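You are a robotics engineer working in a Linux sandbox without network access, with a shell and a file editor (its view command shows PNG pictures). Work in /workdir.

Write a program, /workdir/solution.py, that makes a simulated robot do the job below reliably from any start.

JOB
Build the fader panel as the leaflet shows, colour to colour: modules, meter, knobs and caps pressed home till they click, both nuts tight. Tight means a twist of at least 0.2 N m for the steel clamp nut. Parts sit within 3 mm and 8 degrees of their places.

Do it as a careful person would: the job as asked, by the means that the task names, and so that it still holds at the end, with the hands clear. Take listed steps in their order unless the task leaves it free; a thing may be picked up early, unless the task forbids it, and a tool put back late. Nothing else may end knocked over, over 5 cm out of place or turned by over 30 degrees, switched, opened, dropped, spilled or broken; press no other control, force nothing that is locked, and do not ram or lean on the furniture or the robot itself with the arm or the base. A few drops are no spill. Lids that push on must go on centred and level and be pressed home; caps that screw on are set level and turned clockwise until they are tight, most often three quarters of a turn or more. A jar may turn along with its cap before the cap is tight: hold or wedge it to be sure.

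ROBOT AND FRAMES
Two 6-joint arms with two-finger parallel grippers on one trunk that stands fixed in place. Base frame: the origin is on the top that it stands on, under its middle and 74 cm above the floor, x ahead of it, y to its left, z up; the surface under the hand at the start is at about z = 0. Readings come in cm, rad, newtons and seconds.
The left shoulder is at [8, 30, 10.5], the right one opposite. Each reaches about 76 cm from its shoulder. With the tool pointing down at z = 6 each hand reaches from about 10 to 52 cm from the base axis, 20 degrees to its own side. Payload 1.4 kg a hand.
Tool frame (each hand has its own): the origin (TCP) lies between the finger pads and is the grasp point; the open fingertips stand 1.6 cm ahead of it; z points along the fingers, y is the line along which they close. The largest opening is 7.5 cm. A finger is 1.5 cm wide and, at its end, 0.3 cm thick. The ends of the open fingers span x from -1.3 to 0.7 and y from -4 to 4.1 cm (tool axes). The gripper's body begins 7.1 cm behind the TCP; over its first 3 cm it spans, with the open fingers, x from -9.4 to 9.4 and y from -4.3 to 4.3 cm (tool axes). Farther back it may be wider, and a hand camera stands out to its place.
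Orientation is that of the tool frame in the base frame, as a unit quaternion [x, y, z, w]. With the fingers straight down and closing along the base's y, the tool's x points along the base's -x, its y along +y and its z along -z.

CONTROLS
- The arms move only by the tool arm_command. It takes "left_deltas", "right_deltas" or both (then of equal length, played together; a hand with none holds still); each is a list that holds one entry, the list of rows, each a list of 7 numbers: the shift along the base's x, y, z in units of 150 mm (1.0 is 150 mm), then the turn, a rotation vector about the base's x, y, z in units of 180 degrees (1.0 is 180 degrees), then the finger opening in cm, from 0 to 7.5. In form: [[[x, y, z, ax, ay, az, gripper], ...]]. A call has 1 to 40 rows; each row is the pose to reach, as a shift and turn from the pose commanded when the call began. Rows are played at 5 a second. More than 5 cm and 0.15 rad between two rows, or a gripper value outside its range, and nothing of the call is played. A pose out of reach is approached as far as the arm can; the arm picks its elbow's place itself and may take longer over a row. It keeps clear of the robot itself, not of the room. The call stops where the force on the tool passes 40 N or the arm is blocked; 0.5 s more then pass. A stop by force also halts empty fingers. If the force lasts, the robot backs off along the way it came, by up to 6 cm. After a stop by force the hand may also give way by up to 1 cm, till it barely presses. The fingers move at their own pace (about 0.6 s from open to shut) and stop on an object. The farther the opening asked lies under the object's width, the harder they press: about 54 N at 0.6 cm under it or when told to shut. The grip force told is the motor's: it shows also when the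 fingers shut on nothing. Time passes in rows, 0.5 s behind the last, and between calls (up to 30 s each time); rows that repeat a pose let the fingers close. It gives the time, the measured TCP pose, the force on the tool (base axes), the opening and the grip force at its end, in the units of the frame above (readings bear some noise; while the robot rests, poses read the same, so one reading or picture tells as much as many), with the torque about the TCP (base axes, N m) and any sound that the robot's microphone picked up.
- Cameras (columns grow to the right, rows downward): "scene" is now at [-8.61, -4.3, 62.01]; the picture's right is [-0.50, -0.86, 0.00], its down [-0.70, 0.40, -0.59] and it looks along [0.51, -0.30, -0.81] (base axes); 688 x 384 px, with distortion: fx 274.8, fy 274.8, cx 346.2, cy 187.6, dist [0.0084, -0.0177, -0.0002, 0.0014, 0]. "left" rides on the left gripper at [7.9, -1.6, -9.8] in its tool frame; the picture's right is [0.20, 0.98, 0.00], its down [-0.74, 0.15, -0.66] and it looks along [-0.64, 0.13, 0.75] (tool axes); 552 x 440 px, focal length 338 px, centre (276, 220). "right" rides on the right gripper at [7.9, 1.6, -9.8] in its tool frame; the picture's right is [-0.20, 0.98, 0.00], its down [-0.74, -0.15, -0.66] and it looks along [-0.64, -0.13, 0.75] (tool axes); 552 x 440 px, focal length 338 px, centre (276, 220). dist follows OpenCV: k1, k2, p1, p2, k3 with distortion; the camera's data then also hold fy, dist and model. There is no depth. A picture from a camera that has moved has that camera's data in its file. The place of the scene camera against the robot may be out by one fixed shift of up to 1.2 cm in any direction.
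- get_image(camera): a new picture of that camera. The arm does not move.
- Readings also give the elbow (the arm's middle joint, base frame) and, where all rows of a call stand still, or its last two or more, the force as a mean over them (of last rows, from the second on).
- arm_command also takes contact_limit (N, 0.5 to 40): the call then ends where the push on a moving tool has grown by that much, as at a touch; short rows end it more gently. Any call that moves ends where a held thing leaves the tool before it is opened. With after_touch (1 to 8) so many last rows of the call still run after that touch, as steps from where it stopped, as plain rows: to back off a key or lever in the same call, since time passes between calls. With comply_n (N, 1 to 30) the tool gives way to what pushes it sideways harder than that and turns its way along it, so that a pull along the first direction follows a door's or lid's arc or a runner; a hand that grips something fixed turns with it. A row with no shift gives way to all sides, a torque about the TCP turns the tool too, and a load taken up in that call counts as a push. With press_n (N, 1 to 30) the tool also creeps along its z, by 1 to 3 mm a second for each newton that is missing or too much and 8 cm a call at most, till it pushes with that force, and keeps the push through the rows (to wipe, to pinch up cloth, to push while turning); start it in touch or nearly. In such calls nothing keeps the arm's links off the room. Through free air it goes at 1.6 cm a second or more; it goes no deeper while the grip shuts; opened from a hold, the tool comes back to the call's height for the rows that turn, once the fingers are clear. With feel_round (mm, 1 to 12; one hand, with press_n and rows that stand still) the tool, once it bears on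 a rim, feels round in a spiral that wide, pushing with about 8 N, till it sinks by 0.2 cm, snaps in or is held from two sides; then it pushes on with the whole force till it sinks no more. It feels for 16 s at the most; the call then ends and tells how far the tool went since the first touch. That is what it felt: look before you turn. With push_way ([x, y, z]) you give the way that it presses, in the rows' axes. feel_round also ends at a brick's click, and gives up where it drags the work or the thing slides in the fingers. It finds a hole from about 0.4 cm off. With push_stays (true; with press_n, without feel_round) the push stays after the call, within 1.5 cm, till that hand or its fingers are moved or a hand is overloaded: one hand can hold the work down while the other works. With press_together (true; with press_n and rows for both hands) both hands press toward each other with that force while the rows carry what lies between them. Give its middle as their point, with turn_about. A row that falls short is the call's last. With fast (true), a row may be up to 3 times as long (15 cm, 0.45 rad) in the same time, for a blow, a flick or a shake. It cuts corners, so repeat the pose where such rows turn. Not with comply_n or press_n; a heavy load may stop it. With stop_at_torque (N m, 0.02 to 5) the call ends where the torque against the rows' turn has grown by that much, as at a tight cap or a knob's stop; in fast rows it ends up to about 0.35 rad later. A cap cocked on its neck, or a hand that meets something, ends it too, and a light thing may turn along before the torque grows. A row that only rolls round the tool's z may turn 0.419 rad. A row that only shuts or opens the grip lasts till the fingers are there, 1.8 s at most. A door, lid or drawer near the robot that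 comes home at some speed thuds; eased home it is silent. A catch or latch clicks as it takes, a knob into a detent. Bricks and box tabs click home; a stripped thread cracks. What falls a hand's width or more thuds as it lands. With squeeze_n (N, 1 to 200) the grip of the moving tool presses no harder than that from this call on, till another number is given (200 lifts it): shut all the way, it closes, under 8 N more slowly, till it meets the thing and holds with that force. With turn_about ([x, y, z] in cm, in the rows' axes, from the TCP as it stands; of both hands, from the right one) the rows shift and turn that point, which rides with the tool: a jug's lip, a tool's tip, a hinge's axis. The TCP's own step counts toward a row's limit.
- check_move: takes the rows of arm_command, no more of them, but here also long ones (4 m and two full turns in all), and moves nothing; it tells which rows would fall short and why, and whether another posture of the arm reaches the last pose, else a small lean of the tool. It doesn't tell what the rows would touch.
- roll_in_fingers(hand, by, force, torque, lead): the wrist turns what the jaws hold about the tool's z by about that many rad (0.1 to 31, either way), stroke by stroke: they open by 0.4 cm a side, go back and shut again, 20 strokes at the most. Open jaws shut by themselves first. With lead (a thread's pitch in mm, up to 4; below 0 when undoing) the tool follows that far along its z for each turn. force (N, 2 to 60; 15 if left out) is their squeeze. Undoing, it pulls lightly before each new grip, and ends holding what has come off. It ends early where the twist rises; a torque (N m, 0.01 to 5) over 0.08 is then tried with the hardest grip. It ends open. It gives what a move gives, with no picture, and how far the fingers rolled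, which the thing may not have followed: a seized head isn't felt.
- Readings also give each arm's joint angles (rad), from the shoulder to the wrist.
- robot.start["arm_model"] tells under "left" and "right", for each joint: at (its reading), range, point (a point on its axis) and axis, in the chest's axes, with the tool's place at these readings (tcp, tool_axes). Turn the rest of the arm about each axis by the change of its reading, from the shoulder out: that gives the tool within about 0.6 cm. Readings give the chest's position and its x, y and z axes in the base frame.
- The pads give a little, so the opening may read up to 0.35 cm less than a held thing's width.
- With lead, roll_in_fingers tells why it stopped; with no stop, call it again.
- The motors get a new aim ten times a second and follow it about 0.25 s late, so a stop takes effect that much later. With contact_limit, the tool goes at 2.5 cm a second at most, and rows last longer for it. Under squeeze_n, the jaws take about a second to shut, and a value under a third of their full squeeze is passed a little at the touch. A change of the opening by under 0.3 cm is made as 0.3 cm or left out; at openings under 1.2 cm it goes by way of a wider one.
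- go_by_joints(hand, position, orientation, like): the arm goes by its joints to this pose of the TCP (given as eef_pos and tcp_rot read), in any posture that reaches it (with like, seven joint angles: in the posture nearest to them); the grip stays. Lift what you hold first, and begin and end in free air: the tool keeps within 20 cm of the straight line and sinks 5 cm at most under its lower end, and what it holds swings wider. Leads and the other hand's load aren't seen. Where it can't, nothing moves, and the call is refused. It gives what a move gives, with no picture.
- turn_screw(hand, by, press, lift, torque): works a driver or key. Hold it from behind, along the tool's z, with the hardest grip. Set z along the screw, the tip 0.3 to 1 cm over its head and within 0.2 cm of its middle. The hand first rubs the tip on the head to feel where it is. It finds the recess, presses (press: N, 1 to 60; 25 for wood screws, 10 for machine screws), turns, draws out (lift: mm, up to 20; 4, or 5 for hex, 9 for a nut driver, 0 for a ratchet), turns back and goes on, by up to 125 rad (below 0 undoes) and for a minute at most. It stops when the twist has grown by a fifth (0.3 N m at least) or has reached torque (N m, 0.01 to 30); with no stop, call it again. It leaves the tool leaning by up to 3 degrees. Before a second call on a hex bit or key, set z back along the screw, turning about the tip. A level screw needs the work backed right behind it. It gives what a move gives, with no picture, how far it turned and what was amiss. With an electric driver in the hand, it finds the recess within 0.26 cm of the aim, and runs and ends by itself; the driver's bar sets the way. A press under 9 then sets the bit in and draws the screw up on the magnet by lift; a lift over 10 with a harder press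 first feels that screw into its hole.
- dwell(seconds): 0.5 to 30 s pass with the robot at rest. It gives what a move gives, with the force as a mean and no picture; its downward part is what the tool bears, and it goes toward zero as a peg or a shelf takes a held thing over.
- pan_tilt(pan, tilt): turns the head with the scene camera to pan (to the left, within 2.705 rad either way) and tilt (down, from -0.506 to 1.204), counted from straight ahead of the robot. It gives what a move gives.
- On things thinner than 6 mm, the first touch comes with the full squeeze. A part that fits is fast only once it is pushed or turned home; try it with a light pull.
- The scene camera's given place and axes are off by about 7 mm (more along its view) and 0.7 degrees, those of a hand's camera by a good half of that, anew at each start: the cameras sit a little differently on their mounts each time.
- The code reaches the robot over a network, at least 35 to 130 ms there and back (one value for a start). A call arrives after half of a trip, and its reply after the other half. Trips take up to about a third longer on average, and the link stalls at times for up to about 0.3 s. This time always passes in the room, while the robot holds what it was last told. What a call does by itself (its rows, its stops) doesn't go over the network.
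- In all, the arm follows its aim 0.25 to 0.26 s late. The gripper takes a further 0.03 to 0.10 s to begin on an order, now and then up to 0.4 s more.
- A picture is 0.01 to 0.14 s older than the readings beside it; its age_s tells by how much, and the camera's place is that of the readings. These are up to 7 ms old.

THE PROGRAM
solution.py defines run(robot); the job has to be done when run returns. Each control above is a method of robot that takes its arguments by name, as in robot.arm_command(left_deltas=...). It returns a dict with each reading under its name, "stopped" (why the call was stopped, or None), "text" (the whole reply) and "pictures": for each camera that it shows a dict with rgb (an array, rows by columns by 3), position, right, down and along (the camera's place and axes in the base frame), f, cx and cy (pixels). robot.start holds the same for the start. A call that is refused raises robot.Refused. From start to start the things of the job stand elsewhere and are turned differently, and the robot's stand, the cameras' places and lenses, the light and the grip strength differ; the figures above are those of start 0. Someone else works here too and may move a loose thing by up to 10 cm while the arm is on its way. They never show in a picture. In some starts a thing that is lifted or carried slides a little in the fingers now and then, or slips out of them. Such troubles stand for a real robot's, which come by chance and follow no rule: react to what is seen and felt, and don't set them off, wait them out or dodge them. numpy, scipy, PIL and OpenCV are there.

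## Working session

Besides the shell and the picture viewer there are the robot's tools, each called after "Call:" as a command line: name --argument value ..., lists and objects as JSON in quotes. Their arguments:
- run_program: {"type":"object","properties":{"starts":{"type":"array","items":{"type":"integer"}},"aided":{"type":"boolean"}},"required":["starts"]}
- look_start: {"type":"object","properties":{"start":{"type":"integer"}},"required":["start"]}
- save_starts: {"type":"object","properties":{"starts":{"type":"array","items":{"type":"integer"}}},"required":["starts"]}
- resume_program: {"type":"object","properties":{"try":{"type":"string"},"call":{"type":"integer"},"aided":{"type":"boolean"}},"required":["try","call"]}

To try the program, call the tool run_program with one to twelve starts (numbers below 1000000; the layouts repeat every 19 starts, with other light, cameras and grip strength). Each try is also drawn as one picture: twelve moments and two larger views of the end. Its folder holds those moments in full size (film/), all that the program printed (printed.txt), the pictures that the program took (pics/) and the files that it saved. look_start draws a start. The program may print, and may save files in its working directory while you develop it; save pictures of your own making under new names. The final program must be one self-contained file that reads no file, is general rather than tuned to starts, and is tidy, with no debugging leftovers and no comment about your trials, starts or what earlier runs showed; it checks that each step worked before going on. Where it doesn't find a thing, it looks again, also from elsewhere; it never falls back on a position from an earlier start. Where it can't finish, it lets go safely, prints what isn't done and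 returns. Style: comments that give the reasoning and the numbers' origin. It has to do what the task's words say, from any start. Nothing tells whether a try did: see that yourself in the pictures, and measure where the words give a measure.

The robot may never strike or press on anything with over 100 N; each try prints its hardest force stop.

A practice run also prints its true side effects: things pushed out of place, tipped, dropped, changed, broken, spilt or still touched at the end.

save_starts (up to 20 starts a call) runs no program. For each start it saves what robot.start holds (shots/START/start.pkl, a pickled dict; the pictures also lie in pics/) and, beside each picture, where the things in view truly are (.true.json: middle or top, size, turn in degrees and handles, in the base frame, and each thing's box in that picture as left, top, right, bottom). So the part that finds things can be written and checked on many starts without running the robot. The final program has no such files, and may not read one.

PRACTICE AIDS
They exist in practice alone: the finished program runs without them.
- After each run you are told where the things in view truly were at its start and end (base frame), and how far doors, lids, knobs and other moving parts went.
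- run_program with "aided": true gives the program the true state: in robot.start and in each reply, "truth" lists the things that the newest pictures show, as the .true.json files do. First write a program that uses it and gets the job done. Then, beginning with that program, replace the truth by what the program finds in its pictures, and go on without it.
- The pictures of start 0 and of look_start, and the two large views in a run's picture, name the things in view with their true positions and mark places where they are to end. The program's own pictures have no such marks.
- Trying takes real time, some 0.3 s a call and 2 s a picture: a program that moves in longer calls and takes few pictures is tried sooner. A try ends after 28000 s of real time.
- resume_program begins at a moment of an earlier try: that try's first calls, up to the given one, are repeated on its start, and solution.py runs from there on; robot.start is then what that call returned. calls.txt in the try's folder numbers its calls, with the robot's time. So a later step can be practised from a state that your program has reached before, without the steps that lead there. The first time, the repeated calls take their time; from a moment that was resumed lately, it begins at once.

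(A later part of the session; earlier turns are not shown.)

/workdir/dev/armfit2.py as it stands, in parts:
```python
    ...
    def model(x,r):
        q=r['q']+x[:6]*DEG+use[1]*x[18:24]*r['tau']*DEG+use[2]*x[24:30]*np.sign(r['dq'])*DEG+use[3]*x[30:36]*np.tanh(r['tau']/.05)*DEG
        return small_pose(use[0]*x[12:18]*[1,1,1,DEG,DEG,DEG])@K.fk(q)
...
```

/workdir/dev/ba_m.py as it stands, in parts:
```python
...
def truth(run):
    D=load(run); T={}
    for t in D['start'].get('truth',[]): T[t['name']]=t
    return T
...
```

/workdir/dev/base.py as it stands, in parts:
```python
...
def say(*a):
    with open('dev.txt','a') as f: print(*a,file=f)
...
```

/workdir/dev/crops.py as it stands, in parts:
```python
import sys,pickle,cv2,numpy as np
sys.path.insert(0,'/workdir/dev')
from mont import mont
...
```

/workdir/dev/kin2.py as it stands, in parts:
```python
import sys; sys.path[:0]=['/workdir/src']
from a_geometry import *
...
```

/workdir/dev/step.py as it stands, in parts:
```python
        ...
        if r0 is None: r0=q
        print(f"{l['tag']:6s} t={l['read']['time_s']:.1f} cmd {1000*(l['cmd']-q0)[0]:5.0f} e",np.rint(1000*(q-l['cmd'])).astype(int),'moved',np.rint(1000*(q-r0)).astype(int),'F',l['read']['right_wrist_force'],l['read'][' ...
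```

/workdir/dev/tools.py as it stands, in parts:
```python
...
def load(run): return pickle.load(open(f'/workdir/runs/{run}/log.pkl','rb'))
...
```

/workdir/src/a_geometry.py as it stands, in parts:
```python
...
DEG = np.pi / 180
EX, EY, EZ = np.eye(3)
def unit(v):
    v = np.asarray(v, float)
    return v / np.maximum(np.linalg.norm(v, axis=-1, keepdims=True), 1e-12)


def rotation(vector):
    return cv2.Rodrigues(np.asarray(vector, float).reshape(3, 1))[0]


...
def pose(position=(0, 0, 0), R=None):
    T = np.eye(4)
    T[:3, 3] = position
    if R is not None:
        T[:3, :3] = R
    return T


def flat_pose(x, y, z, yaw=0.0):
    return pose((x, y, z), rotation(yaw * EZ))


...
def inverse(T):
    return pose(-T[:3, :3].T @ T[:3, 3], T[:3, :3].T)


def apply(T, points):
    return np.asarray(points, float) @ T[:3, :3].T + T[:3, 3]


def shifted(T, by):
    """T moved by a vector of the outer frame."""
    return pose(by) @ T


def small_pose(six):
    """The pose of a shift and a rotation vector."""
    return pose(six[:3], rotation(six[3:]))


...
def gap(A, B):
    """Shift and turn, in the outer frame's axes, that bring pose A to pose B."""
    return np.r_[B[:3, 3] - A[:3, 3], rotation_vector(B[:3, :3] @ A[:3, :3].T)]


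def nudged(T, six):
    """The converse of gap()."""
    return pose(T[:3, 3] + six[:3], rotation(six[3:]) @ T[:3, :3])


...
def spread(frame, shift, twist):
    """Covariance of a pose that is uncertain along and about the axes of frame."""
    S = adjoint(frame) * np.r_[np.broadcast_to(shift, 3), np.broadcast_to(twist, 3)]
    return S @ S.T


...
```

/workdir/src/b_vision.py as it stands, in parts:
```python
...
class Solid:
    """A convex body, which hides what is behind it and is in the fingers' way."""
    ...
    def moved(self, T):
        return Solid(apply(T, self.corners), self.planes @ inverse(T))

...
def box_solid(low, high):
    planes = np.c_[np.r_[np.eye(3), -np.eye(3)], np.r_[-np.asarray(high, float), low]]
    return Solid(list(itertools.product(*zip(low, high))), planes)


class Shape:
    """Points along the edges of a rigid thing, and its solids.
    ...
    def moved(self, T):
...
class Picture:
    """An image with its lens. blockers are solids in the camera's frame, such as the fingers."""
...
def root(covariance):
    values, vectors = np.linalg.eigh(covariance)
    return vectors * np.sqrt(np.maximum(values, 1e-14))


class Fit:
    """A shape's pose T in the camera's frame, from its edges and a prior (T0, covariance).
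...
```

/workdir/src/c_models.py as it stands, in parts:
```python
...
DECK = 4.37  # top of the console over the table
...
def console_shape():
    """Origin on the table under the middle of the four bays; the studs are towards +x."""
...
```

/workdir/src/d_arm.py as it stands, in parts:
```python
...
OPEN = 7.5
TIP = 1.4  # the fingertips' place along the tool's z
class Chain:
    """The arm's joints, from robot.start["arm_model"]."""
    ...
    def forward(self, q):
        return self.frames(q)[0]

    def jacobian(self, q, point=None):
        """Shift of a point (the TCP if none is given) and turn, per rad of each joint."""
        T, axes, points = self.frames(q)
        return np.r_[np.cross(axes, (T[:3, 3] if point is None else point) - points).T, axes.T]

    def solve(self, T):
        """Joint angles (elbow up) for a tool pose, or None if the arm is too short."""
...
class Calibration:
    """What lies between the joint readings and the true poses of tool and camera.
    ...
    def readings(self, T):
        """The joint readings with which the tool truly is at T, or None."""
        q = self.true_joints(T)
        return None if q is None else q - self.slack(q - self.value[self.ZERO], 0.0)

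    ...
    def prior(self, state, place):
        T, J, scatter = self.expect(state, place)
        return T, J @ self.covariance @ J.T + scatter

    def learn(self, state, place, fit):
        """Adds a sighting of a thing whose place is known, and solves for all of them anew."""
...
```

```bash
cd /workdir; ls -la src dev | head -50; tail -5 src/d_arm.py
```

```text
dev:
total 1180
drwxr-xr-x 3 agent agent   4096 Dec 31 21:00 .
drwxr-xr-x 9 agent agent   4096 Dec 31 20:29 ..
drwxr-xr-x 2 agent agent   4096 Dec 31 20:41 __pycache__
-rw-r--r-- 1 agent agent 905800 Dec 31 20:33 armdata.pkl
-rw-r--r-- 1 agent agent   1553 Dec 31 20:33 armfit.py
-rw-r--r-- 1 agent agent   1555 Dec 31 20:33 armfit2.py
-rw-r--r-- 1 agent agent   5688 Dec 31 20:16 ba0.py
-rw-r--r-- 1 agent agent   2856 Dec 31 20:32 ba_c.py
-rw-r--r-- 1 agent agent   1941 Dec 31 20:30 ba_f.py
-rw-r--r-- 1 agent agent   3816 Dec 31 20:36 ba_m.py
-rw-r--r-- 1 agent agent   2647 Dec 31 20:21 base.py
-rw-r--r-- 1 agent agent  95126 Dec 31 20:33 console.pkl
-rw-r--r-- 1 agent agent   1201 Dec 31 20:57 crops.py
-rw-r--r-- 1 agent agent   2047 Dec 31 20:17 kin.py
-rw-r--r-- 1 agent agent   3525 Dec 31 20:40 kin2.py
-rw-r--r-- 1 agent agent    812 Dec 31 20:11 mont.py
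-rw-r--r-- 1 agent agent 114290 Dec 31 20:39 scene.pkl
-rw-r--r-- 1 agent agent    616 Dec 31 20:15 show.py
-rw-r--r-- 1 agent agent    526 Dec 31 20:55 step.py
-rw-r--r-- 1 agent agent    984 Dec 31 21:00 step2.py
-rw-r--r-- 1 agent agent   3516 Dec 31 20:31 tools.py
-rw-r--r-- 1 agent agent   1472 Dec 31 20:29 tri.py
-rw-r--r-- 1 agent agent   2643 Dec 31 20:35 tri2.py

src:
total 48
drwxr-xr-x 3 agent agent  4096 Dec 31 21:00 .
drwxr-xr-x 9 agent agent  4096 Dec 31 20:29 ..
drwxr-xr-x 2 agent agent  4096 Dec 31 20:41 __pycache__
-rw-r--r-- 1 agent agent  2475 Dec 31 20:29 a_geometry.py
-rw-r--r-- 1 agent agent 17816 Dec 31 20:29 b_vision.py
-rw-r--r-- 1 agent agent  3133 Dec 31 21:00 c_models.py
-rw-r--r-- 1 agent agent  8038 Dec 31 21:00 d_arm.py
                if seen is not fit.T:
                    W = W / max(1.0, miss @ W @ miss / 20)
                H, g = H + J.T @ W @ J, g + J.T @ W @ miss
            self.covariance = np.linalg.inv(H)
            self.value = self.value + self.covariance @ g
```

```bash
cd /workdir; cat >> src/d_arm.py <<'EOF'


class Arm:
    """Drives one arm by its joints.

    A joint follows its command only when that is more than drag away. The command
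    itself is never told, so it is estimated (aim), together with drag, from where
    each move ends.
    """

    DRAG = np.array([0.007, 0.02, 0.012, 0.009, 0.012, 0.009])  # rad, from step responses
    STEP = np.array([4.6, 0.14])  # a row may go 5 cm and 0.15 rad

    def __init__(self, robot, hand):
        self.robot, self.hand = robot, hand
        self.chain = Chain(robot.start, hand)
        self.model = Calibration(self.chain, hand)
        self.q, self.side = self.joints_in(robot.start), np.zeros(6)
        self.aim, self.drag = self.q.copy(), self.DRAG.copy()
        self.doubt = np.array([np.diag([0.01 ** 2, (0.4 * d) ** 2]) for d in self.DRAG])
        self.grip = OPEN
        self.read(robot.start)

    def joints_in(self, reply):
        return np.array(reply[self.hand + "_joint angles"])[Chain.MOVING]

    @property
    def lash(self):
        return np.maximum(self.model.value[Calibration.LASH], 2e-4)

    @property
    def state(self):
        return self.q.copy(), self.side.copy()

    @property
    def here(self):
        """The joint readings that stand for the present pose, backlash taken out."""
        return self.q - self.lash * self.side

    @property
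    def tool(self):
        return self.model.tool(self.q, self.side)

    def moved_to(self, q):
        self.side = np.clip(self.side + (q - self.q) / self.lash, -1, 1)
        self.q = q

    def read(self, reply):
        self.reply = reply
        self.moved_to(self.joints_in(reply))
        self.opening = reply[self.hand + "_opening"]
        self.force = np.array(reply.get(self.hand + "_mean force", reply[self.hand + "_wrist_force"]))

    def lose_aim(self):
        """After a call that changed the command by itself."""
        self.aim = self.q + self.side * self.drag
        self.doubt[:, 0, 0] = 0.03 ** 2
        self.doubt[:, 0, 1] = self.doubt[:, 1, 0] = 0

    def learn_friction(self, before):
        """A Kalman step for each joint that slid or should have: reading = aim -+ drag."""
        self.doubt[:, 0, 0] += 0.001 ** 2 + (0.02 * np.abs(self.q - before).max()) ** 2
        self.doubt[:, 1, 1] += 0.0005 ** 2
        for j, P in enumerate(self.doubt):
            lead = self.aim[j] - self.q[j]
            slid = abs(self.q[j] - before[j]) > 0.003
            if slid or abs(lead) > self.drag[j]:
                h = np.array([1.0, -(np.sign(self.side[j]) if slid else np.sign(lead))])
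                gain = P @ h / (h @ P @ h + 0.002 ** 2)
                change = gain * (self.q[j] - h @ (self.aim[j], self.drag[j]))
                self.aim[j] += change[0]
                self.drag[j] = np.clip(self.drag[j] + change[1], 0.3 * self.DRAG[j], 2.5 * self.DRAG[j])
                P -= np.outer(gain, h @ P)

    def command(self, aims, free=True, **options):
        """Plays joint commands as rows. free tells that the tool touches nothing at the end."""
        steps, last = [], self.aim
        for aim in aims:
            size = np.linalg.norm((self.chain.jacobian((aim + last) / 2) @ (aim - last)).reshape(2, 3), axis=1)
            n = int(max(1.03 * size / self.STEP)) + 1
            steps += [last + (aim - last) * k / n for k in range(1, n + 1)]
            last = aim
        before = self.q
        for first in range(0, len(steps), 40):
            part, origin = steps[first:first + 40], self.chain.forward(self.aim)
            rows = [np.r_[gap(origin, self.chain.forward(aim)) / np.repeat([15, np.pi], 3), self.grip].tolist()
                    for aim in part]
            reply = self.robot.arm_command(**{self.hand + "_deltas": [rows]}, **options)
            if not reply["stopped"]:
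                for aim in part[:-1]:
                    self.moved_to(np.clip(self.q, aim - self.drag, aim + self.drag))
            self.aim = part[-1].copy()
            self.read(reply)
            if reply["stopped"]:
                self.lose_aim()
                return reply
        if free:
            self.learn_friction(before)
        return reply

    def leading(self, path, lead=1.0):
        """The commands with which the joints pass along a path of readings."""
        aims, last, aim = [], self.here, self.aim
        for q in path:
            moves = np.abs(q - last) > 0.001
            aim = np.where(moves, q + np.sign(q - last) * (lead * self.drag + self.lash), aim)
            last = np.where(moves, q, last)
            aims.append(aim)
        return aims

    def follow(self, path, **options):
        return self.command(self.leading(path), **options)

    def reaches(self, T, margin=0.05):
        """The readings for a pose, if no joint comes nearer than margin to its end."""
        q = self.model.readings(T)
        if q is None or (q < self.chain.range[:, 0] + margin).any() or (q > self.chain.range[:, 1] - margin).any():
            return None
        return q

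    def line(self, goal, step=1.5, origin=None):
        """The readings along the straight line to a pose; None if it leaves the arm's reach."""
        origin = self.tool if origin is None else origin
        way = gap(origin, goal)
        n = int(max(np.linalg.norm(way[:3]) / step, np.linalg.norm(way[3:]) / 0.1)) + 1
        path = [self.reaches(nudged(origin, way * k / n), 0.015) for k in range(1, n + 1)]
        return None if any(q is None for q in path) else path

    def miss(self, goal, point=np.zeros(3)):
        """How far a point of the tool (cm) and its axes (rad) are from a goal."""
        T = self.tool
        return np.linalg.norm(apply(goal, point) - apply(T, point)), np.linalg.norm(gap(T, goal)[3:])

    def settle(self, goal, within=0.08, angle=0.6 * DEG, point=np.zeros(3), tries=6):
        """Small corrections until a point of the tool is that near its goal."""
        q = self.model.readings(goal)
        for _ in range(tries):
            shift, twist = self.miss(goal, point)
            if shift < within and twist < angle:
                return True
            # The joints slip by a few mrad at a time, so the least change that mends the miss is best.
            weight = np.repeat([1 / within, 1 / angle], 3)
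            J = weight[:, None] * self.chain.jacobian(q, apply(self.chain.forward(q), point))
            change = np.linalg.solve(J.T @ J + np.eye(6) / 0.006 ** 2, J.T @ J @ (q - self.here))
            self.command(self.leading([self.here + change], 0.9))
        return self.miss(goal, point)[0] < within

    def set_grip(self, opening, **options):
        self.grip = float(np.clip(opening, 0, OPEN))
        return self.command([self.aim], free=False, **options)

    def picture(self):
        picture = Picture(self.robot.get_image(camera=self.hand)["pictures"][self.hand])
        picture.state = self.state
        picture.camera = self.tool @ self.model.mount
        back = inverse(self.model.mount)
        picture.blockers = [solid.moved(back) for solid in gripper_solids(self.opening)]
        return picture
EOF
python3 - <<'EOF'
s=open('/workdir/src/c_models.py').read()
s+='''

def gripper_solids(opening):
    """What the hand camera sees of fingers and gripper, in the tool's frame."""
    tip = [(0.78, -0.08, 1.45), (0.78, 0.3, 1.45), (-0.55, -0.08, 1.4), (-0.55, 0.3, 1.4)]
    knee = [(0.78, 0.76, -1.38), (0.78, 0.05, -1.38), (-2.9, 0.05, -1.38), (-1, 0.76, -1.38)]
    base = [(0.78, 2.45, -5), (0.78, 2.45, -7), (0.78, 0.25, -7), (-7, 0.25, -6), (-7, 0.25, -7), (-3, 2.45, -7)]
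    solids = [box_solid((-5, -7, -9), (0.85, 7, -6.4))]
    for side in (1, -1):
        solids += [Solid((np.array(part) + (0, opening / 2, 0)) * (1, side, 1)) for part in (tip + knee, knee + base)]
    return solids


def finger_shape(hand, opening):
    """The edges of the fingers that the hand camera sees clearly; it sits off to one side."""
    s = Shape(0.25)
    near = 1 if hand == "right" else -1
    for side in (1, -1):
        out = side * EY

        def edge(a, b, face1, face2):
            a, b = ((np.array(p) + (0, opening / 2, 0)) * (1, side, 1) for p in (a, b))
            s.line(a, b, unit(face1), unit(face2))

        edge((0.73, 0.277, 1.4), (0.73, 0.735, -1.38), EX, out + 0.2 * EZ - 0.4 * EX)
        edge((0.73, 0.735, -1.38), (0.73, 2.3, -5.09), EX, out + 0.5 * EZ - 0.4 * EX)
        if side != near or opening > 4:
            edge((-0.54, -0.056, 1.4), (-5.2, 0.23, -4), -out, EZ - EX)
            edge((0.73, -0.056, 1.4), (-0.54, -0.056, 1.4), -out, EZ)
        elif opening < 2.2:
            edge((0.73, -0.056, 1.4), (0.73, 0.28, -5.2), EX, -out)
    return s
'''
open('/workdir/src/c_models.py','w').write(s)
s=open('/workdir/src/b_vision.py').read()
s+='''

def best_fit(picture, shape, T0, covariance, blockers=(), tries=6, enough=0.7):
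    """Fit() from several starts, for a prior so wide that it may lock on the wrong edges."""
    random, S = np.random.default_rng(1), root(covariance)
    best = Fit(picture, shape, T0, covariance, blockers)
    for _ in range(tries - 1):
        if best.support >= enough:
            break
        fit = Fit(picture, shape, T0, covariance, blockers, start=small_pose(S @ random.normal(size=6)) @ T0)
        best = max(best, fit, key=lambda f: f.support * min(f.count, 60))
    return best
'''
open('/workdir/src/b_vision.py','w').write(s)
EOF
cat > dev/exp.py <<'EOF'
import sys; sys.path[:0]=['/workdir/dev','/workdir/src']
from d_arm import *
from base import say
import pickle
np.set_printoptions(precision=2,suppress=True,linewidth=170)
DOWN=np.diag([-1.,1,-1])
def tool_pose(p,yaw=0,tilt=0,roll=0): return pose(p,rotation(yaw*EZ)@rotation(-tilt*EY)@rotation(roll*EX)@DOWN)
def extra(r): return [l for l in r['text'].split('\n') if not l.startswith(('left','right','chest','head','time'))]
class Rec:
    """records calls"""
    def __init__(s,robot): s.r=robot; s.start=robot.start; s.log=[]; s.Refused=robot.Refused; s.last=robot.start; s.tag=''; s.n=0; s.truth={}
    def __getattr__(s,name):
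        f=getattr(s.r,name)
        def g(**kw):
            r=f(**kw); s.n+=1
            for t in r.get('truth') or []: s.truth[t['name']]=t
            if name=='get_image': s.log.append(dict(cam=kw['camera'],tag=s.tag,pic=r['pictures'][kw['camera']],read={k:v for k,v in s.last.items() if k!='pictures'},truth=r.get('truth'),n=s.n))
            elif name!='check_move':
                s.last=r
                if extra(r) or r['stopped']: say('   ',s.n,name,r['stopped'],extra(r))
            return r
        return g
    def save(s): pickle.dump(dict(log=s.log,start=dict(s.start)),open('log.pkl','wb'))
CONSOLE=console_shape()
def travel(a,T,z=12):
    path=[]; T0=a.tool
    if T0[2,3]<z-1 and np.linalg.norm(T0[:2,3]-T[:2,3])>3: path+=a.line(shifted(T0,(0,0,z-T0[2,3])),3)
    up=shifted(T,(0,0,max(0,z-T[2,3]))) if np.linalg.norm(T0[:2,3]-T[:2,3])>3 else T
    path+=[a.reaches(up,.02)]
    if up is not T: path+=a.line(T,3,origin=up)
    a.follow(path)
def anchor(a,W,shape=CONSOLE,learn=True):
    pic=a.picture(); T0,cov=a.model.prior(pic.state,W)
    f=best_fit(pic,shape,T0,cov if learn else cov+spread(inverse(a.model.mount),.15,.4*DEG))
    if learn:
        e=gap(inverse(T0@inverse(W))@inverse(a.model.mount),W@inverse(f.T)@inverse(a.model.mount))
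        say('cal',round(f.support,2),f.count,e[:3],e[3:]/DEG)
        if f.support>.6 and f.count>60: a.model.learn(pic.state,W,f)
    pic.camera=a.model.tool(*pic.state)@a.model.mount
    return pic,f
def fingers(a):
    pic=a.picture(); pic.blockers=[]; T0,cov=a.model.prior(None,np.eye(4))
    f=best_fit(pic,finger_shape(a.hand,a.opening),T0,cov); e=gap(a.model.design,inverse(f.T))
    say('fingers',a.opening,round(f.support,2),e[:3],e[3:]/DEG)
    if f.support>.5: a.model.learn(None,np.eye(4),f)
def calibrate(a,W):
    fingers(a); c=apply(W,(0,-2,4.4)); az=np.arctan2(*(c-a.chain.foot)[1::-1])
    for k,(yaw,tilt,d,g) in enumerate(((0,0,27,7.5),(.6,.25,24,5),(1.2,0,22,3),(-.6,-.2,25,1.8),(-1.3,.1,22,7.5),(0,.4,22,7.5),(-.3,0,17,7.5))):
        T=tool_pose((0,0,0),az+yaw,tilt); ax=(T@a.model.mount)[:3,2]; T[:3,3]=c-ax*(d-12.7)
        q=a.reaches(T)
        if q is None: say('unreach',k); continue
        a.grip=g; a.follow([q]); say('miss',a.miss(T),'drag',1000*a.drag); anchor(a,W)
        if k<5: fingers(a)
    say('mount',gap(a.model.design,a.model.mount)[:3],'zero',a.model.value[:6]/DEG,'foot',a.model.value[6:9])
def true_tool(a,W,shape=CONSOLE):
    pic,f=anchor(a,W,shape,False)
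    return W@inverse(f.T)@inverse(a.model.mount),f.support
def console_truth(robot):
    c=robot.start['truth'][0]['centre']; return flat_pose(c[0]-16.5,c[1],0)
EOF
cat > solution.py <<'EOF'
import sys; sys.path[:0]=['/workdir/dev','/workdir/src']
from exp import *
def run(robot):
    R=Rec(robot)
    try: body(R)
    finally: R.save()
def body(R):
    W=console_truth(R); a=Arm(R,'right'); calibrate(a,W); a.grip=0
    for yaw in (0,1.4):
        goal=tool_pose(apply(W,(-9.4,-13.3,DECK+TIP+1)) if yaw==0 else apply(W,(4,-13.3,DECK+TIP+1)),yaw)
        def rep(tag):
            T,s=true_tool(a,W); e=gap(goal,T); m=gap(goal,a.tool); r=a.reply
            say(f'{tag:9s} t={r["time_s"]} sup {s:.2f} true',e[:3],e[3:]/DEG,'model',m[:3],m[3:]/DEG,'F',a.force,r['right_wrist_torque'],'e',np.rint(1000*(a.q-a.aim)),'tau',a.chain.jacobian(a.q).T@np.r_[a.force/100,r['right_wrist_torque']])
        travel(a,goal); rep('travel'); n=R.n; a.settle(goal); rep(f'settle{R.n-n}')
        a.follow(a.line(shifted(goal,(0,0,-3)),.3),contact_limit=3,free=False); rep('touch')
        a.command([a.aim],free=False); rep('still')
        for F in (5,12,25):
            a.command([a.aim]*15,free=False,press_n=F); rep(f'press{F}')
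        a.command([a.aim]*15,free=False,press_n=20,push_stays=True); rep('stays')
        a.follow(a.line(shifted(goal,(0,0,1)))); rep('up'); a.follow(a.line(goal)); a.settle(goal); rep('back')
        for k in range(1,7):
            a.command(a.leading([a.model.readings(shifted(goal,(0,0,-k)))])*3,free=False); rep(f'row{k}')
        a.follow(a.line(shifted(goal,(0,0,3)))); rep('up')
EOF
```

```text
(no output)
```

Call:
run_program --starts '[0,5]' --aided true

```text
start 0: the program ran to its end; ended at 98 s after 105 calls; force stops 2, the hardest at 48 N; side effects: none; picture: runs/009_start0/film.png
truly, at the start (base frame, cm): module clamp bar middle [46.5, -13.5, 2.3], turned -90.0 degrees; red channel module middle [29.5, -36.5, 3.1], turned -90.0 degrees; red gain knob middle [16.8, -53.8, 0.8], turned 94.0 degrees; red fader cap middle [11.9, 7.9, 0.7], turned -85.0 degrees; red square keycap middle [41.9, 7.6, 1.6], turned -147.0 degrees; yellow channel module middle [29.5, -44.5, 3.1], turned -90.0 degrees; yellow gain knob middle [44.8, 24.9, 0.9], turned 49.0 degrees; yellow fader cap middle [44.4, -56.1, 1.7], turned 49.0 degrees; yellow square keycap middle [49.9, -54.8, 1.6], turned -16.0 degrees; blue channel module middle [29.5, 11.5, 3.1], turned -90.0 degrees; blue fader cap middle [46.7, -39.7, 1.7], turned 44.0 degrees; blue square keycap middle [45.6, 19.5, 1.6], turned 130.0 degrees; green channel module middle [29.5, 3.5, 3.1], turned -90.0 degrees; green gain knob middle [47.0, 12.1, 1.9], turned -18.0 degrees; green fader cap middle [40.3, -52.6, 1.7], turned 116.0 degrees; green square keycap middle [22.9, 20.4, 1.6], turned -57.0 degrees
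truly, at the end (base frame, cm): module clamp bar middle [46.5, -13.5, 2.3], turned -90.0 degrees; red channel module middle [29.5, -36.5, 3.1], turned -90.0 degrees; red gain knob middle [16.8, -53.8, 0.8], turned 94.0 degrees; red fader cap middle [11.9, 7.9, 0.7], turned -85.0 degrees; red square keycap middle [41.9, 7.6, 1.6], turned -147.0 degrees; yellow channel module middle [29.5, -44.5, 3.1], turned -90.0 degrees; yellow gain knob middle [44.8, 24.9, 0.9], turned 49.0 degrees; yellow square keycap middle [49.9, -54.8, 1.6], turned -16.0 degrees; blue channel module middle [29.5, 11.5, 3.1], turned -90.0 degrees; blue fader cap middle [46.7, -39.7, 1.7], turned 44.0 degrees; blue square keycap middle [45.6, 19.5, 1.6], turned 130.0 degrees; green channel module middle [29.5, 3.5, 3.1], turned -90.0 degrees; green gain knob middle [47.0, 12.1, 1.9], turned -18.0 degrees; green square keycap middle [22.9, 20.4, 1.6], turned -57.0 degrees; steel clamp nut middle [49.2, 24.5, 0.9], turned -58.0 degrees; steel clamp nut middle [42.3, -38.4, 1.7], turned 104.0 degrees

start 5: the program ran to its end; ended at 101 s after 107 calls; force stops 1, the hardest at 45 N; side effects: none; picture: runs/009_start5/film.png
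truly, at the start (base frame, cm): module clamp bar middle [46.5, -3.5, 2.3], turned -90.0 degrees; red channel module middle [29.5, -26.5, 3.1], turned -90.0 degrees; red gain knob middle [14.9, -23.2, 0.9], turned 130.0 degrees; red fader cap middle [13.0, 10.6, 0.7], turned -169.0 degrees; red square keycap middle [43.5, 39.8, 0.6], turned -150.0 degrees; yellow channel module middle [34.4, -39.7, 3.1], turned -22.0 degrees; yellow gain knob middle [40.6, 15.5, 1.9], turned -87.0 degrees; yellow fader cap middle [42.9, -13.5, 1.7], turned -160.0 degrees; yellow square keycap middle [42.2, -47.7, 1.0], turned -111.0 degrees; blue channel module middle [29.5, 21.5, 3.1], turned -90.0 degrees; blue gain knob middle [14.4, -19.4, 0.9], turned -130.0 degrees; blue fader cap middle [46.9, -30.8, 1.7], turned 34.0 degrees; blue square keycap middle [40.6, 21.8, 1.6], turned -75.0 degrees; green channel module middle [29.5, 13.5, 3.1], turned -90.0 degrees; green gain knob middle [41.6, 35.2, 0.9], turned -103.0 degrees; green fader cap middle [52.4, -45.6, 0.7], turned -151.0 degrees
truly, at the end (base frame, cm): module clamp bar middle [46.5, -3.5, 2.3], turned -90.0 degrees; red channel module middle [29.5, -26.5, 3.1], turned -90.0 degrees; red gain knob middle [14.9, -23.2, 0.9], turned 130.0 degrees; red fader cap middle [13.0, 10.6, 0.7], turned -169.0 degrees; red square keycap middle [43.5, 39.8, 0.6], turned -150.0 degrees; yellow channel module middle [34.4, -39.7, 3.1], turned -22.0 degrees; yellow gain knob middle [40.6, 15.5, 1.9], turned -87.0 degrees; yellow fader cap middle [42.9, -13.5, 1.7], turned -160.0 degrees; blue channel module middle [29.5, 21.5, 3.1], turned -90.0 degrees; blue gain knob middle [14.4, -19.4, 0.9], turned -130.0 degrees; blue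 fader cap middle [46.9, -30.8, 1.7], turned 34.0 degrees; blue square keycap middle [40.6, 21.8, 1.6], turned -75.0 degrees; green channel module middle [29.5, 13.5, 3.1], turned -90.0 degrees; green gain knob middle [41.6, 35.2, 0.9], turned -103.0 degrees; green fader cap middle [52.4, -45.6, 0.7], turned -151.0 degrees; green square keycap middle [7.8, 8.4, 0.6], turned -162.0 degrees
```

```bash
cd /workdir; cat runs/009_start0/dev.txt; tail -5 runs/009_start0/printed.txt
```

```text
fingers 7.5 0.94 [ 0.2   0.05 -0.54] [0.2  0.38 0.15]
miss (np.float64(0.428762764363115), np.float64(0.031029019847150303)) drag [ 6.97 19.18 12.04  8.95 11.45  9.27]
cal 0.95 682 [ 0.6  -0.97 -0.35] [-4.69  1.6   4.85]
fingers 7.5 0.88 [ 0.21  0.05 -0.54] [0.23 0.4  0.11]
miss (np.float64(0.4940472300125395), np.float64(0.06749378843652937)) drag [ 7.43 19.16 12.02  8.51 11.52 15.59]
cal 0.96 420 [ 0.22  0.12 -0.06] [ 0.13 -0.58  0.53]
fingers 5.01 0.85 [ 0.21  0.07 -0.5 ] [0.17 0.25 0.3 ]
miss (np.float64(0.7440174695731063), np.float64(0.032450735241449785)) drag [ 8.17  9.61  9.83  9.38 16.64 15.46]
cal 0.94 389 [-0.01 -0.08  0.16] [-0.08  0.01 -0.17]
fingers 3.0 0.81 [ 0.24  0.08 -0.55] [0.11 0.26 0.27]
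unreach 3
miss (np.float64(0.2988765698068541), np.float64(0.024596536352611574)) drag [ 8.17  9.6   9.82  9.37 16.64 15.68]
cal 0.94 548 [ 0.03 -0.27  0.01] [-0.42  0.54 -0.15]
fingers 7.47 0.78 [ 0.22  0.05 -0.55] [0.31 0.29 0.1 ]
miss (np.float64(0.560689753312376), np.float64(0.04365626647098162)) drag [ 8.04 11.12 10.54  9.43 15.81 16.64]
cal 0.96 592 [ 0.12 -0.05 -0.04] [-0.14 -0.15  0.36]
miss (np.float64(0.6444049692431316), np.float64(0.03504388491779738)) drag [ 8.04 10.23 10.36 11.75 15.81 19.69]
cal 0.98 366 [ 0.04  0.02 -0.  ] [-0.11  0.32 -0.26]
mount [ 0.19  0.06 -0.52] zero [ 0.43 -0.3   1.01  3.39  1.67 -4.54] foot [ 1.9   0.3  -0.91]
travel    t=17.5 sup 0.96 true [-0.71 -0.28  0.35] [-0.65  1.71 -0.45] model [-0.73 -0.22  0.35] [-0.78  1.61 -0.44] F [ 0.5 -0.5  1.4] [0.01, 0.06, 0.04] e [ -8. -10. -12.  19. -14. -19.] tau [-0.05 -0.13 -0.36  0.01  0.05 -0.05]
settle4   t=20.7 sup 0.93 true [ 0.   -0.08 -0.02] [ 0.28  0.34 -0.39] model [-0.06 -0.04  0.01] [ 0.13  0.43 -0.26] F [1.8 1.1 0.9] [-0.02, -0.03, 0.01] e [  5.   8. -11. -12.  10.  -9.] tau [ 0.1  -0.21 -0.77 -0.46 -0.13  0.05]
    25 arm_command stopped in row 6 (right hand): the force on the tool changed by as much as was asked; the commanded pose now lies on the row's line, as far along as the tool got ["stopped in row 6 (right hand): the force on the tool changed by as much as was asked; the commanded pose now lies on the row's line, as far along as the tool got"]
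touch     t=22.8 sup 0.93 true [ 0.17 -0.07 -0.92] [ 0.36 -0.2  -0.54] model [ 0.13 -0.05 -0.89] [ 0.09 -0.32 -0.47] F [-0.6 -0.4  2.5] [-0.03, -0.04, 0.03] e [ -6. -10. -13.  15. -12. -12.] tau [-0.01 -0.33 -0.4   0.19  0.04 -0.05]
still     t=23.6 sup 0.93 true [ 0.17 -0.07 -0.92] [ 0.36 -0.19 -0.54] model [ 0.13 -0.05 -0.89] [ 0.09 -0.32 -0.47] F [-0.37 -0.24  0.62] [0.05, 0.01, -0.01] e [ -6. -10. -13.  15. -12. -12.] tau [-0.03 -0.06 -0.02  0.12 -0.03  0.  ]
press5    t=27.3 sup 0.93 true [ 0.17 -0.07 -0.92] [ 0.35 -0.21 -0.54] model [ 0.17 -0.05 -0.94] [ 0.11 -0.46 -0.47] F [ 0.31 -0.58  6.23] [0.01, 0.04, -0.01] e [ -6. -12. -11.  11. -12. -12.] tau [-0.11 -0.79 -1.4   0.15 -0.02  0.01]
press12   t=31.1 sup 0.93 true [ 0.17 -0.07 -0.92] [ 0.34 -0.22 -0.53] model [ 0.19 -0.03 -0.97] [ 0.06 -0.52 -0.47] F [ 0.57 -0.75 12.45] [0.01, 0.02, 0.03] e [ -4. -12. -10.   9. -11. -10.] tau [-0.1  -1.63 -2.86  0.24 -0.1  -0.03]
press25   t=34.8 sup 0.93 true [ 0.17 -0.07 -0.93] [ 0.28 -0.22 -0.53] model [ 0.01  0.01 -1.15] [-0.02  0.01 -0.42] F [ 0.26 -1.95 24.35] [-0.11, 0.08, 0.01] e [  0.  -6.  -4.   8. -11.  -7.] tau [-0.28 -3.06 -5.2   0.81 -0.01 -0.03]
stays     t=38.5 sup 0.93 true [ 0.17 -0.06 -0.93] [ 0.23 -0.24 -0.53] model [ 0.11 -0.01 -1.05] [-0.07 -0.4  -0.41] F [ 0.07 -1.72 21.36] [-0.09, 0.09, 0.04] e [  0. -12.  -8.   8.  -9.  -7.] tau [-0.22 -2.69 -4.56  0.72 -0.01 -0.06]
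up        t=39.7 sup 0.93 true [-0.02 -0.04 -0.65] [0.17 0.25 0.17] model [-0.02 -0.   -0.58] [0.05 0.13 0.32] F [-0.3  0.1 -0.6] [-0.06, 0.0, -0.03] e [  1.  10. -13.  14.  12.  12.] tau [-0.    0.1   0.22  0.06  0.05  0.03]
back      t=45.2 sup 0.95 true [0.05 0.01 0.08] [-0.04  1.08 -0.32] model [0.05 0.06 0.11] [-0.19  0.94 -0.15] F [ 2.1 -0.6  0.3] [-0.03, 0.01, 0.03] e [  1.  10. -12.   7.  10.  -6.] tau [-0.14 -0.09 -0.61 -0.46  0.17 -0.05]
row1      t=46.5 sup 0.93 true [-0.29 -0.05 -0.92] [ 0.16  0.65 -0.02] model [-0.29 -0.04 -0.9 ] [-0.01  0.54  0.25] F [1.71 0.9  1.26] [-0.04, 0.01, 0.0] e [  6.   7. -13.  19.   8.   5.] tau [ 0.06 -0.22 -0.79 -0.38 -0.09  0.05]
row2      t=47.8 sup 0.93 true [-0.29 -0.05 -0.92] [0.17 0.66 0.1 ] model [-0.32 -0.04 -1.01] [-0.1   0.54  0.26] F [-0.93 -0.86 13.41] [-0.04, -0.04, 0.01] e [ -5. -25. -43.  59. -11. -11.] tau [-0.08 -1.69 -2.63  0.63 -0.07 -0.02]
row3      t=49.1 sup 0.93 true [-0.29 -0.06 -0.92] [0.17 0.67 0.1 ] model [-0.39 -0.05 -1.11] [-0.14  0.82  0.26] F [ 0.4  -1.52 23.93] [-0.11, -0.07, 0.02] e [ -5. -35. -74. 104. -11. -12.] tau [-0.21 -3.07 -5.25  0.67 -0.04 -0.04]
row4      t=50.4 sup 0.93 true [-0.29 -0.06 -0.92] [0.19 0.67 0.11] model [-0.63 -0.06 -1.35] [-0.24  1.49  0.24] F [ 0.6  -1.86 32.62] [-0.14, -0.04, 0.01] e [ -3. -44. -97. 149. -11. -11.] tau [-0.27 -4.06 -7.01  1.04 -0.11 -0.02]
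    55 arm_command stopped in row 3 (right hand): the force on the tool passed its limit at 44 N (the readings are from after the stop); the commanded pose is now the measured one ['stops so far: 1, the hardest at 44 N', 'stopped in row 3 (right hand): the force on the tool passed its limit at 44 N (the readings are from after the stop); the commanded pose is now the measured one']
row5      t=51.6 sup 0.93 true [-0.28  0.06 -0.92] [0.31 0.51 0.13] model [-0.31  0.02 -0.94] [0.   0.44 0.26] F [-0.05 -1.41 40.99] [-0.02, 0.01, 0.0] e [-6. 10. 12. -6. 12.  8.] tau [-0.2  -5.17 -8.81  1.32 -0.49  0.04]
    57 arm_command stopped in row 3 (right hand): the force on the tool passed its limit at 48 N (the readings are from after the stop); the commanded pose is now the measured one ['stops so far: 2, the hardest at 48 N', 'stopped in row 3 (right hand): the force on the tool passed its limit at 48 N (the readings are from after the stop); the commanded pose is now the measured one']
row6      t=52.8 sup 0.93 true [-0.28  0.06 -0.92] [0.26 0.79 0.14] model [-0.31  0.02 -0.93] [-0.03  0.63  0.26] F [1.7 0.3 7. ] [-0.07, 0.0, 0.01] e [ -6. -10.  12.  -6.  12.   8.] tau [-0.01 -0.95 -2.   -0.19 -0.06  0.02]
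    59 arm_command None ['stops so far: 2, the hardest at 48 N']
up        t=54.4 sup 0.96 true [-0.48 -0.36  2.3 ] [-0.38  0.17 -0.49] model [-0.39 -0.34  2.3 ] [-0.63 -0.06 -0.31] F [-0.3  0.9 -1.8] [0.04, 0.0, 0.0] e [  6.  10.  12.  -6. -11.   8.] tau [ 0.14  0.22  0.44 -0.01 -0.17  0.04]
    61 arm_command None ['stops so far: 2, the hardest at 48 N']
travel    t=57.9 sup 0.98 true [-0.53 -0.15 -0.02] [-0.6   1.41 -1.8 ] model [-0.61 -0.06  0.04] [-0.54  1.33 -1.59] F [ 0.3 -1.8  0.7] [0.0, 0.04, -0.05] e [ -6. -10. -12.   6. -11.  -8.] tau [-0.55 -0.13 -0.08  0.08  0.32  0.02]
    63 arm_command None ['stops so far: 2, the hardest at 48 N']
    64 arm_command None ['stops so far: 2, the hardest at 48 N']
    65 arm_command None ['stops so far: 2, the hardest at 48 N']
    66 arm_command None ['stops so far: 2, the hardest at 48 N']
    67 arm_command None ['stops so far: 2, the hardest at 48 N']
    68 arm_command None ['stops so far: 2, the hardest at 48 N']
settle6   t=62.6 sup 0.97 true [ 0.08  0.09 -0.18] [ 0.77  0.15 -0.37] model [ 0.07  0.03 -0.07] [ 0.66 -0.15 -0.19] F [ 0.1  1.  -1.8] [0.01, -0.04, -0.04] e [  3.  10.  11. -10. -11.  -1.] tau [ 0.23  0.41  0.3  -0.13 -0.21  0.05]
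    70 arm_command stopped in row 6 (right hand): the force on the tool changed by as much as was asked; the commanded pose now lies on the row's line, as far along as the tool got ['stops so far: 2, the hardest at 48 N', "stopped in row 6 (right hand): the force on the tool changed by as much as was asked; the commanded pose now lies on the row's line, as far along as the tool got"]
touch     t=64.9 sup 0.97 true [ 0.04  0.08 -0.89] [ 0.85 -0.18 -0.33] model [ 0.06  0.08 -0.81] [ 0.77 -0.56 -0.23] F [-0.9 -0.2 -0.1] [0.01, -0.03, 0.0] e [ -5. -11. -12.   9.   8.  -6.] tau [-0.02  0.03  0.28  0.19 -0.01  0.03]
    72 arm_command None ['stops so far: 2, the hardest at 48 N']
still     t=65.8 sup 0.97 true [-0.09  0.04 -0.88] [ 0.75  0.16 -0.31] model [-0.06  0.05 -0.8 ] [ 0.69 -0.26 -0.06] F [-1.15 -0.27 -0.32] [0.04, -0.02, -0.06] e [ -7. -11. -13.  14.   8.  -7.] tau [-0.09  0.1   0.41  0.26 -0.04  0.11]
    74 arm_command None ['stops so far: 2, the hardest at 48 N']
press5    t=69.5 sup 0.96 true [-0.05  0.06 -0.89] [ 0.71  0.04 -0.27] model [ 0.    0.06 -0.91] [ 0.71 -0.34 -0.06] F [-0.43  0.34  5.82] [0.01, 0.05, 0.0] e [ -5.  -9. -10.   9.   9.  -7.] tau [ 0.11 -1.43 -1.24  0.15  0.08  0.02]
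    76 arm_command None ['stops so far: 2, the hardest at 48 N']
press12   t=73.2 sup 0.96 true [-0.05  0.07 -0.9 ] [ 0.26 -0.11 -0.09] model [-0.05  0.08 -0.98] [ 0.34 -0.37 -0.07] F [ 0.04  1.29 11.94] [-0.1, 0.16, -0.02] e [ 0. -9. -6.  6. 16. -4.] tau [ 0.33 -2.89 -2.78  0.15  0.22  0.02]
    78 arm_command None ['stops so far: 2, the hardest at 48 N']
press25   t=76.9 sup 0.98 true [-0.07  0.08 -0.9 ] [-0.36 -1.11 -0.08] model [-0.05  0.06 -1.17] [-0.19 -1.29 -0.18] F [-2.16  2.   23.03] [0.07, 0.21, 0.0] e [  7. -20.  13. -17.  29.   5.] tau [ 0.63 -5.63 -4.88  0.6   0.23  0.07]
    80 arm_command None ['stops so far: 2, the hardest at 48 N']
stays     t=80.7 sup 0.98 true [-0.07  0.09 -0.9 ] [-0.38 -1.18 -0.08] model [-0.07  0.04 -1.1 ] [-0.23 -1.34 -0.18] F [-2.27  1.79 21.65] [0.08, 0.19, -0.06] e [  7. -22.  11. -15.  30.   5.] tau [ 0.52 -5.3  -4.54  0.61  0.22  0.14]
    82 arm_command None ['stops so far: 2, the hardest at 48 N']
up        t=82.0 sup 0.97 true [-0.02  0.08 -0.9 ] [-0.25  0.41  0.04] model [ 0.08  0.03 -0.88] [-0.26 -0.11 -0.1 ] F [-4.1  1.6  4.5] [-0.02, -0.02, -0.01] e [  5. -11. -12.   8.  -8.  -6.] tau [ 0.58 -1.01  0.02  0.89 -0.25  0.19]
    84 arm_command None ['stops so far: 2, the hardest at 48 N']
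    85 arm_command None ['stops so far: 2, the hardest at 48 N']
    86 arm_command None ['stops so far: 2, the hardest at 48 N']
    87 arm_command None ['stops so far: 2, the hardest at 48 N']
    88 arm_command None ['stops so far: 2, the hardest at 48 N']
    89 arm_command None ['stops so far: 2, the hardest at 48 N']
    90 arm_command None ['stops so far: 2, the hardest at 48 N']
back      t=88.1 sup 0.98 true [ 0.04  0.01 -0.17] [0.43 1.05 0.79] model [ 0.07  0.   -0.08] [0.45 0.73 0.82] F [1.7 0.3 0.1] [-0.01, -0.01, 0.01] e [  3.  19. -13.  -8.  -7.  -8.] tau [ 0.03 -0.09 -0.55 -0.43  0.03 -0.08]
    92 arm_command None ['stops so far: 2, the hardest at 48 N']
row1      t=89.4 sup 0.97 true [-0.43  0.02 -0.89] [-0.04  1.05  0.03] model [-0.4   0.04 -0.81] [-0.14  0.65  0.14] F [2.59 0.06 1.54] [0.03, 0.07, 0.06] e [ -0.  11. -13.  27.  -8.  -5.] tau [-0.02 -0.44 -1.08 -0.54  0.09 -0.17]
    94 arm_command None ['stops so far: 2, the hardest at 48 N']
row2      t=90.7 sup 0.97 true [-0.44  0.02 -0.9 ] [-0.01  0.75 -0.29] model [-0.44 -0.08 -1.01] [-0.13  0.53 -0.37] F [ 0.46  1.72 12.71] [0.09, 0.1, 0.09] e [  8. -37. -34.  58.  -6.  -0.] tau [ 0.54 -3.17 -3.18 -0.03  0.02 -0.1 ]
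    96 arm_command None ['stops so far: 2, the hardest at 48 N']
row3      t=92.0 sup 0.96 true [-0.45  0.02 -0.9 ] [ 0.09  0.28 -0.3 ] model [-0.46 -0.08 -1.09] [ 0.01  0.1  -0.36] F [-1.15  3.17 19.02] [0.02, 0.11, 0.03] e [  8. -56. -52.  88.  -8.  11.] tau [ 0.93 -4.68 -4.3   0.3  -0.02  0.03]
    98 arm_command None ['stops so far: 2, the hardest at 48 N']
row4      t=93.3 sup 0.97 true [-0.47  0.05 -0.9 ] [-1.05 -0.58  0.38] model [-0.45  0.02 -1.19] [-0.94 -0.67  0.33] F [-2.96  2.06 24.87] [0.14, 0.18, 0.03] e [ 10. -77. -65. 113.  13.  14.] tau [ 0.7  -6.02 -5.07  0.81  0.22  0.08]
    100 arm_command None ['stops so far: 2, the hardest at 48 N']
row5      t=94.6 sup 0.97 true [-0.47  0.05 -0.9 ] [-1.01 -0.76  0.39] model [-0.68 -0.07 -1.65] [-1.01  0.01  0.21] F [-4.5   3.56 29.31] [0.16, 0.18, 0.1] e [ 22. -86. -78. 147.  25.  13.] tau [ 1.22 -7.01 -5.65  1.17  0.04  0.09]
    102 arm_command None ['stops so far: 2, the hardest at 48 N']
row6      t=95.9 sup 0.97 true [-0.47  0.05 -0.91] [-0.96 -0.95  0.38] model [-0.69 -0.08 -1.74] [-0.97 -0.15  0.21] F [-4.16  3.92 36.11] [0.2, 0.2, 0.09] e [  21. -106.  -96.  182.   25.   13.] tau [ 1.29 -8.71 -7.38  1.1   0.18  0.08]
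    104 arm_command None ['stops so far: 2, the hardest at 48 N']
up        t=97.6 sup 0.95 true [0.03 0.07 2.98] [-0.16 -0.38 -0.16] model [0.12 0.08 3.04] [-0.1  -0.57  0.03] F [ 0.   0.4 -1.6] [-0.05, -0.02, 0.0] e [  6.  16.  12. -11.   7.  -2.] tau [ 0.11  0.41  0.36 -0.04 -0.06  0.  ]
```

```bash
cd /workdir/dev; cat > fkres.py <<'EOF'
from tools import *
from d_arm import *
for run in ('009_start0','009_start5','005_start11','005_start10'):
    D=load(run)
    for h in ('right','left'):
        K=Chain(D['start'],h); E=[]
        for l in [dict(read=D['start'],cam=h)]+D['log']:
            if l['cam']!=h: continue
            r=l['read']; T=K.forward(np.array(r[h+'_joint angles'])[K.MOVING]); G=pose(r[h+'_eef_pos'],Rotation.from_quat(r[h+'_tcp_rot']).as_matrix())
            E.append(gap(T,G)*[1,1,1,1000,1000,1000])
        E=np.array(E); print(run,h,len(E),E[0],E.mean(0),E.std(0))
EOF
python3 fkres.py; grep -v "^   " ../runs/009_start5/dev.txt | grep -E "fingers|mount|touch|settle|back" | cut -c1-130
```

```text
009_start0 right 46 [-0.002  0.028  0.017 -2.188  0.909 -0.024] [-0.006  0.025  0.004  0.126 -0.086  0.355] [0.025 0.017 0.021 1.026 1.324 1.188]
009_start0 left 1 [-0.012  0.032  0.014  0.729 -0.629  2.082] [-0.012  0.032  0.014  0.729 -0.629  2.082] [0. 0. 0. 0. 0. 0.]
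009_start5 right 46 [ 0.032  0.033 -0.042 -0.574 -1.415 -0.813] [ 0.006 -0.    -0.022  0.177  0.078  0.249] [0.025 0.018 0.025 1.261 1.103 1.141]
009_start5 left 1 [-0.023  0.012 -0.047  0.662  2.409 -0.026] [-0.023  0.012 -0.047  0.662  2.409 -0.026] [0. 0. 0. 0. 0. 0.]
005_start11 right 28 [ 0.018  0.063  0.016  0.497 -1.572  1.142] [-0.007  0.019 -0.007  0.098  0.351  0.271] [0.022 0.018 0.025 1.05  0.913 0.857]
005_start11 left 28 [ 0.005 -0.001 -0.017  0.677 -0.569 -0.057] [ 0.004  0.017 -0.012  0.192  0.143  0.028] [0.02  0.019 0.025 1.074 1.058 1.136]
005_start10 right 28 [ 0.017  0.055  0.032  0.504 -0.69   1.241] [-0.001  0.019  0.018  0.454 -0.301  0.487] [0.018 0.026 0.021 1.087 0.891 1.275]
005_start10 left 28 [ 0.026  0.017  0.032 -0.213 -1.628  2.968] [-0.004  0.007  0.002 -0.086 -0.178  0.201] [0.026 0.025 0.025 1.07  0.975 1.153]
fingers 7.5 0.75 [-0.15 -0.23  0.26] [ 0.16  0.08 -0.12]
fingers 7.5 0.73 [-0.17 -0.24  0.24] [ 0.1   0.25 -0.13]
fingers 5.0 0.81 [-0.18 -0.19  0.29] [0.02 0.07 0.19]
fingers 3.0 0.87 [-0.2  -0.19  0.21] [-0.08  0.35  0.17]
fingers 7.47 0.75 [-0.16 -0.22  0.27] [ 0.19  0.05 -0.08]
mount [-0.19 -0.2   0.25] zero [ 0.08 -0.24 -0.31  0.77  1.41 -0.38] foot [ 0.26  0.2  -0.72]
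settle6   t=22.9 sup 0.93 true [-0.14 -0.15 -0.05] [-0.33  0.07  0.41] model [-0.17 -0.08 -0.05] [-0.33  0.07  0.41] F [ 0.6  1.2 
touch     t=25.0 sup 0.92 true [ 0.01  0.   -0.94] [-0.07 -0.02  0.1 ] model [ 0.01  0.09 -0.94] [-0.07 -0.09  0.16] F [-0.4  0.4 
back      t=47.9 sup 0.93 true [ 0.02 -0.09  0.07] [-0.56  1.08  0.16] model [ 0.08 -0.    0.08] [-0.57  0.86  0.12] F [1.  0.8 1.
settle6   t=65.6 sup 0.95 true [-0.05  0.18 -0.26] [1.01 0.61 0.13] model [-0.    0.11 -0.18] [0.85 0.32 0.13] F [1.9 0.6 0.3] [0.
touch     t=67.7 sup 0.97 true [ 0.12  0.2  -0.92] [0.96 0.12 0.13] model [ 0.15  0.22 -0.82] [ 0.97 -0.12  0.23] F [-0.4 -0.8  0.
back      t=90.6 sup 0.96 true [-0.02  0.09 -0.12] [1.02 2.15 0.6 ] model [-0.03  0.   -0.05] [0.86 2.01 0.61] F [-0.4 -0.6 -1.3] 
```

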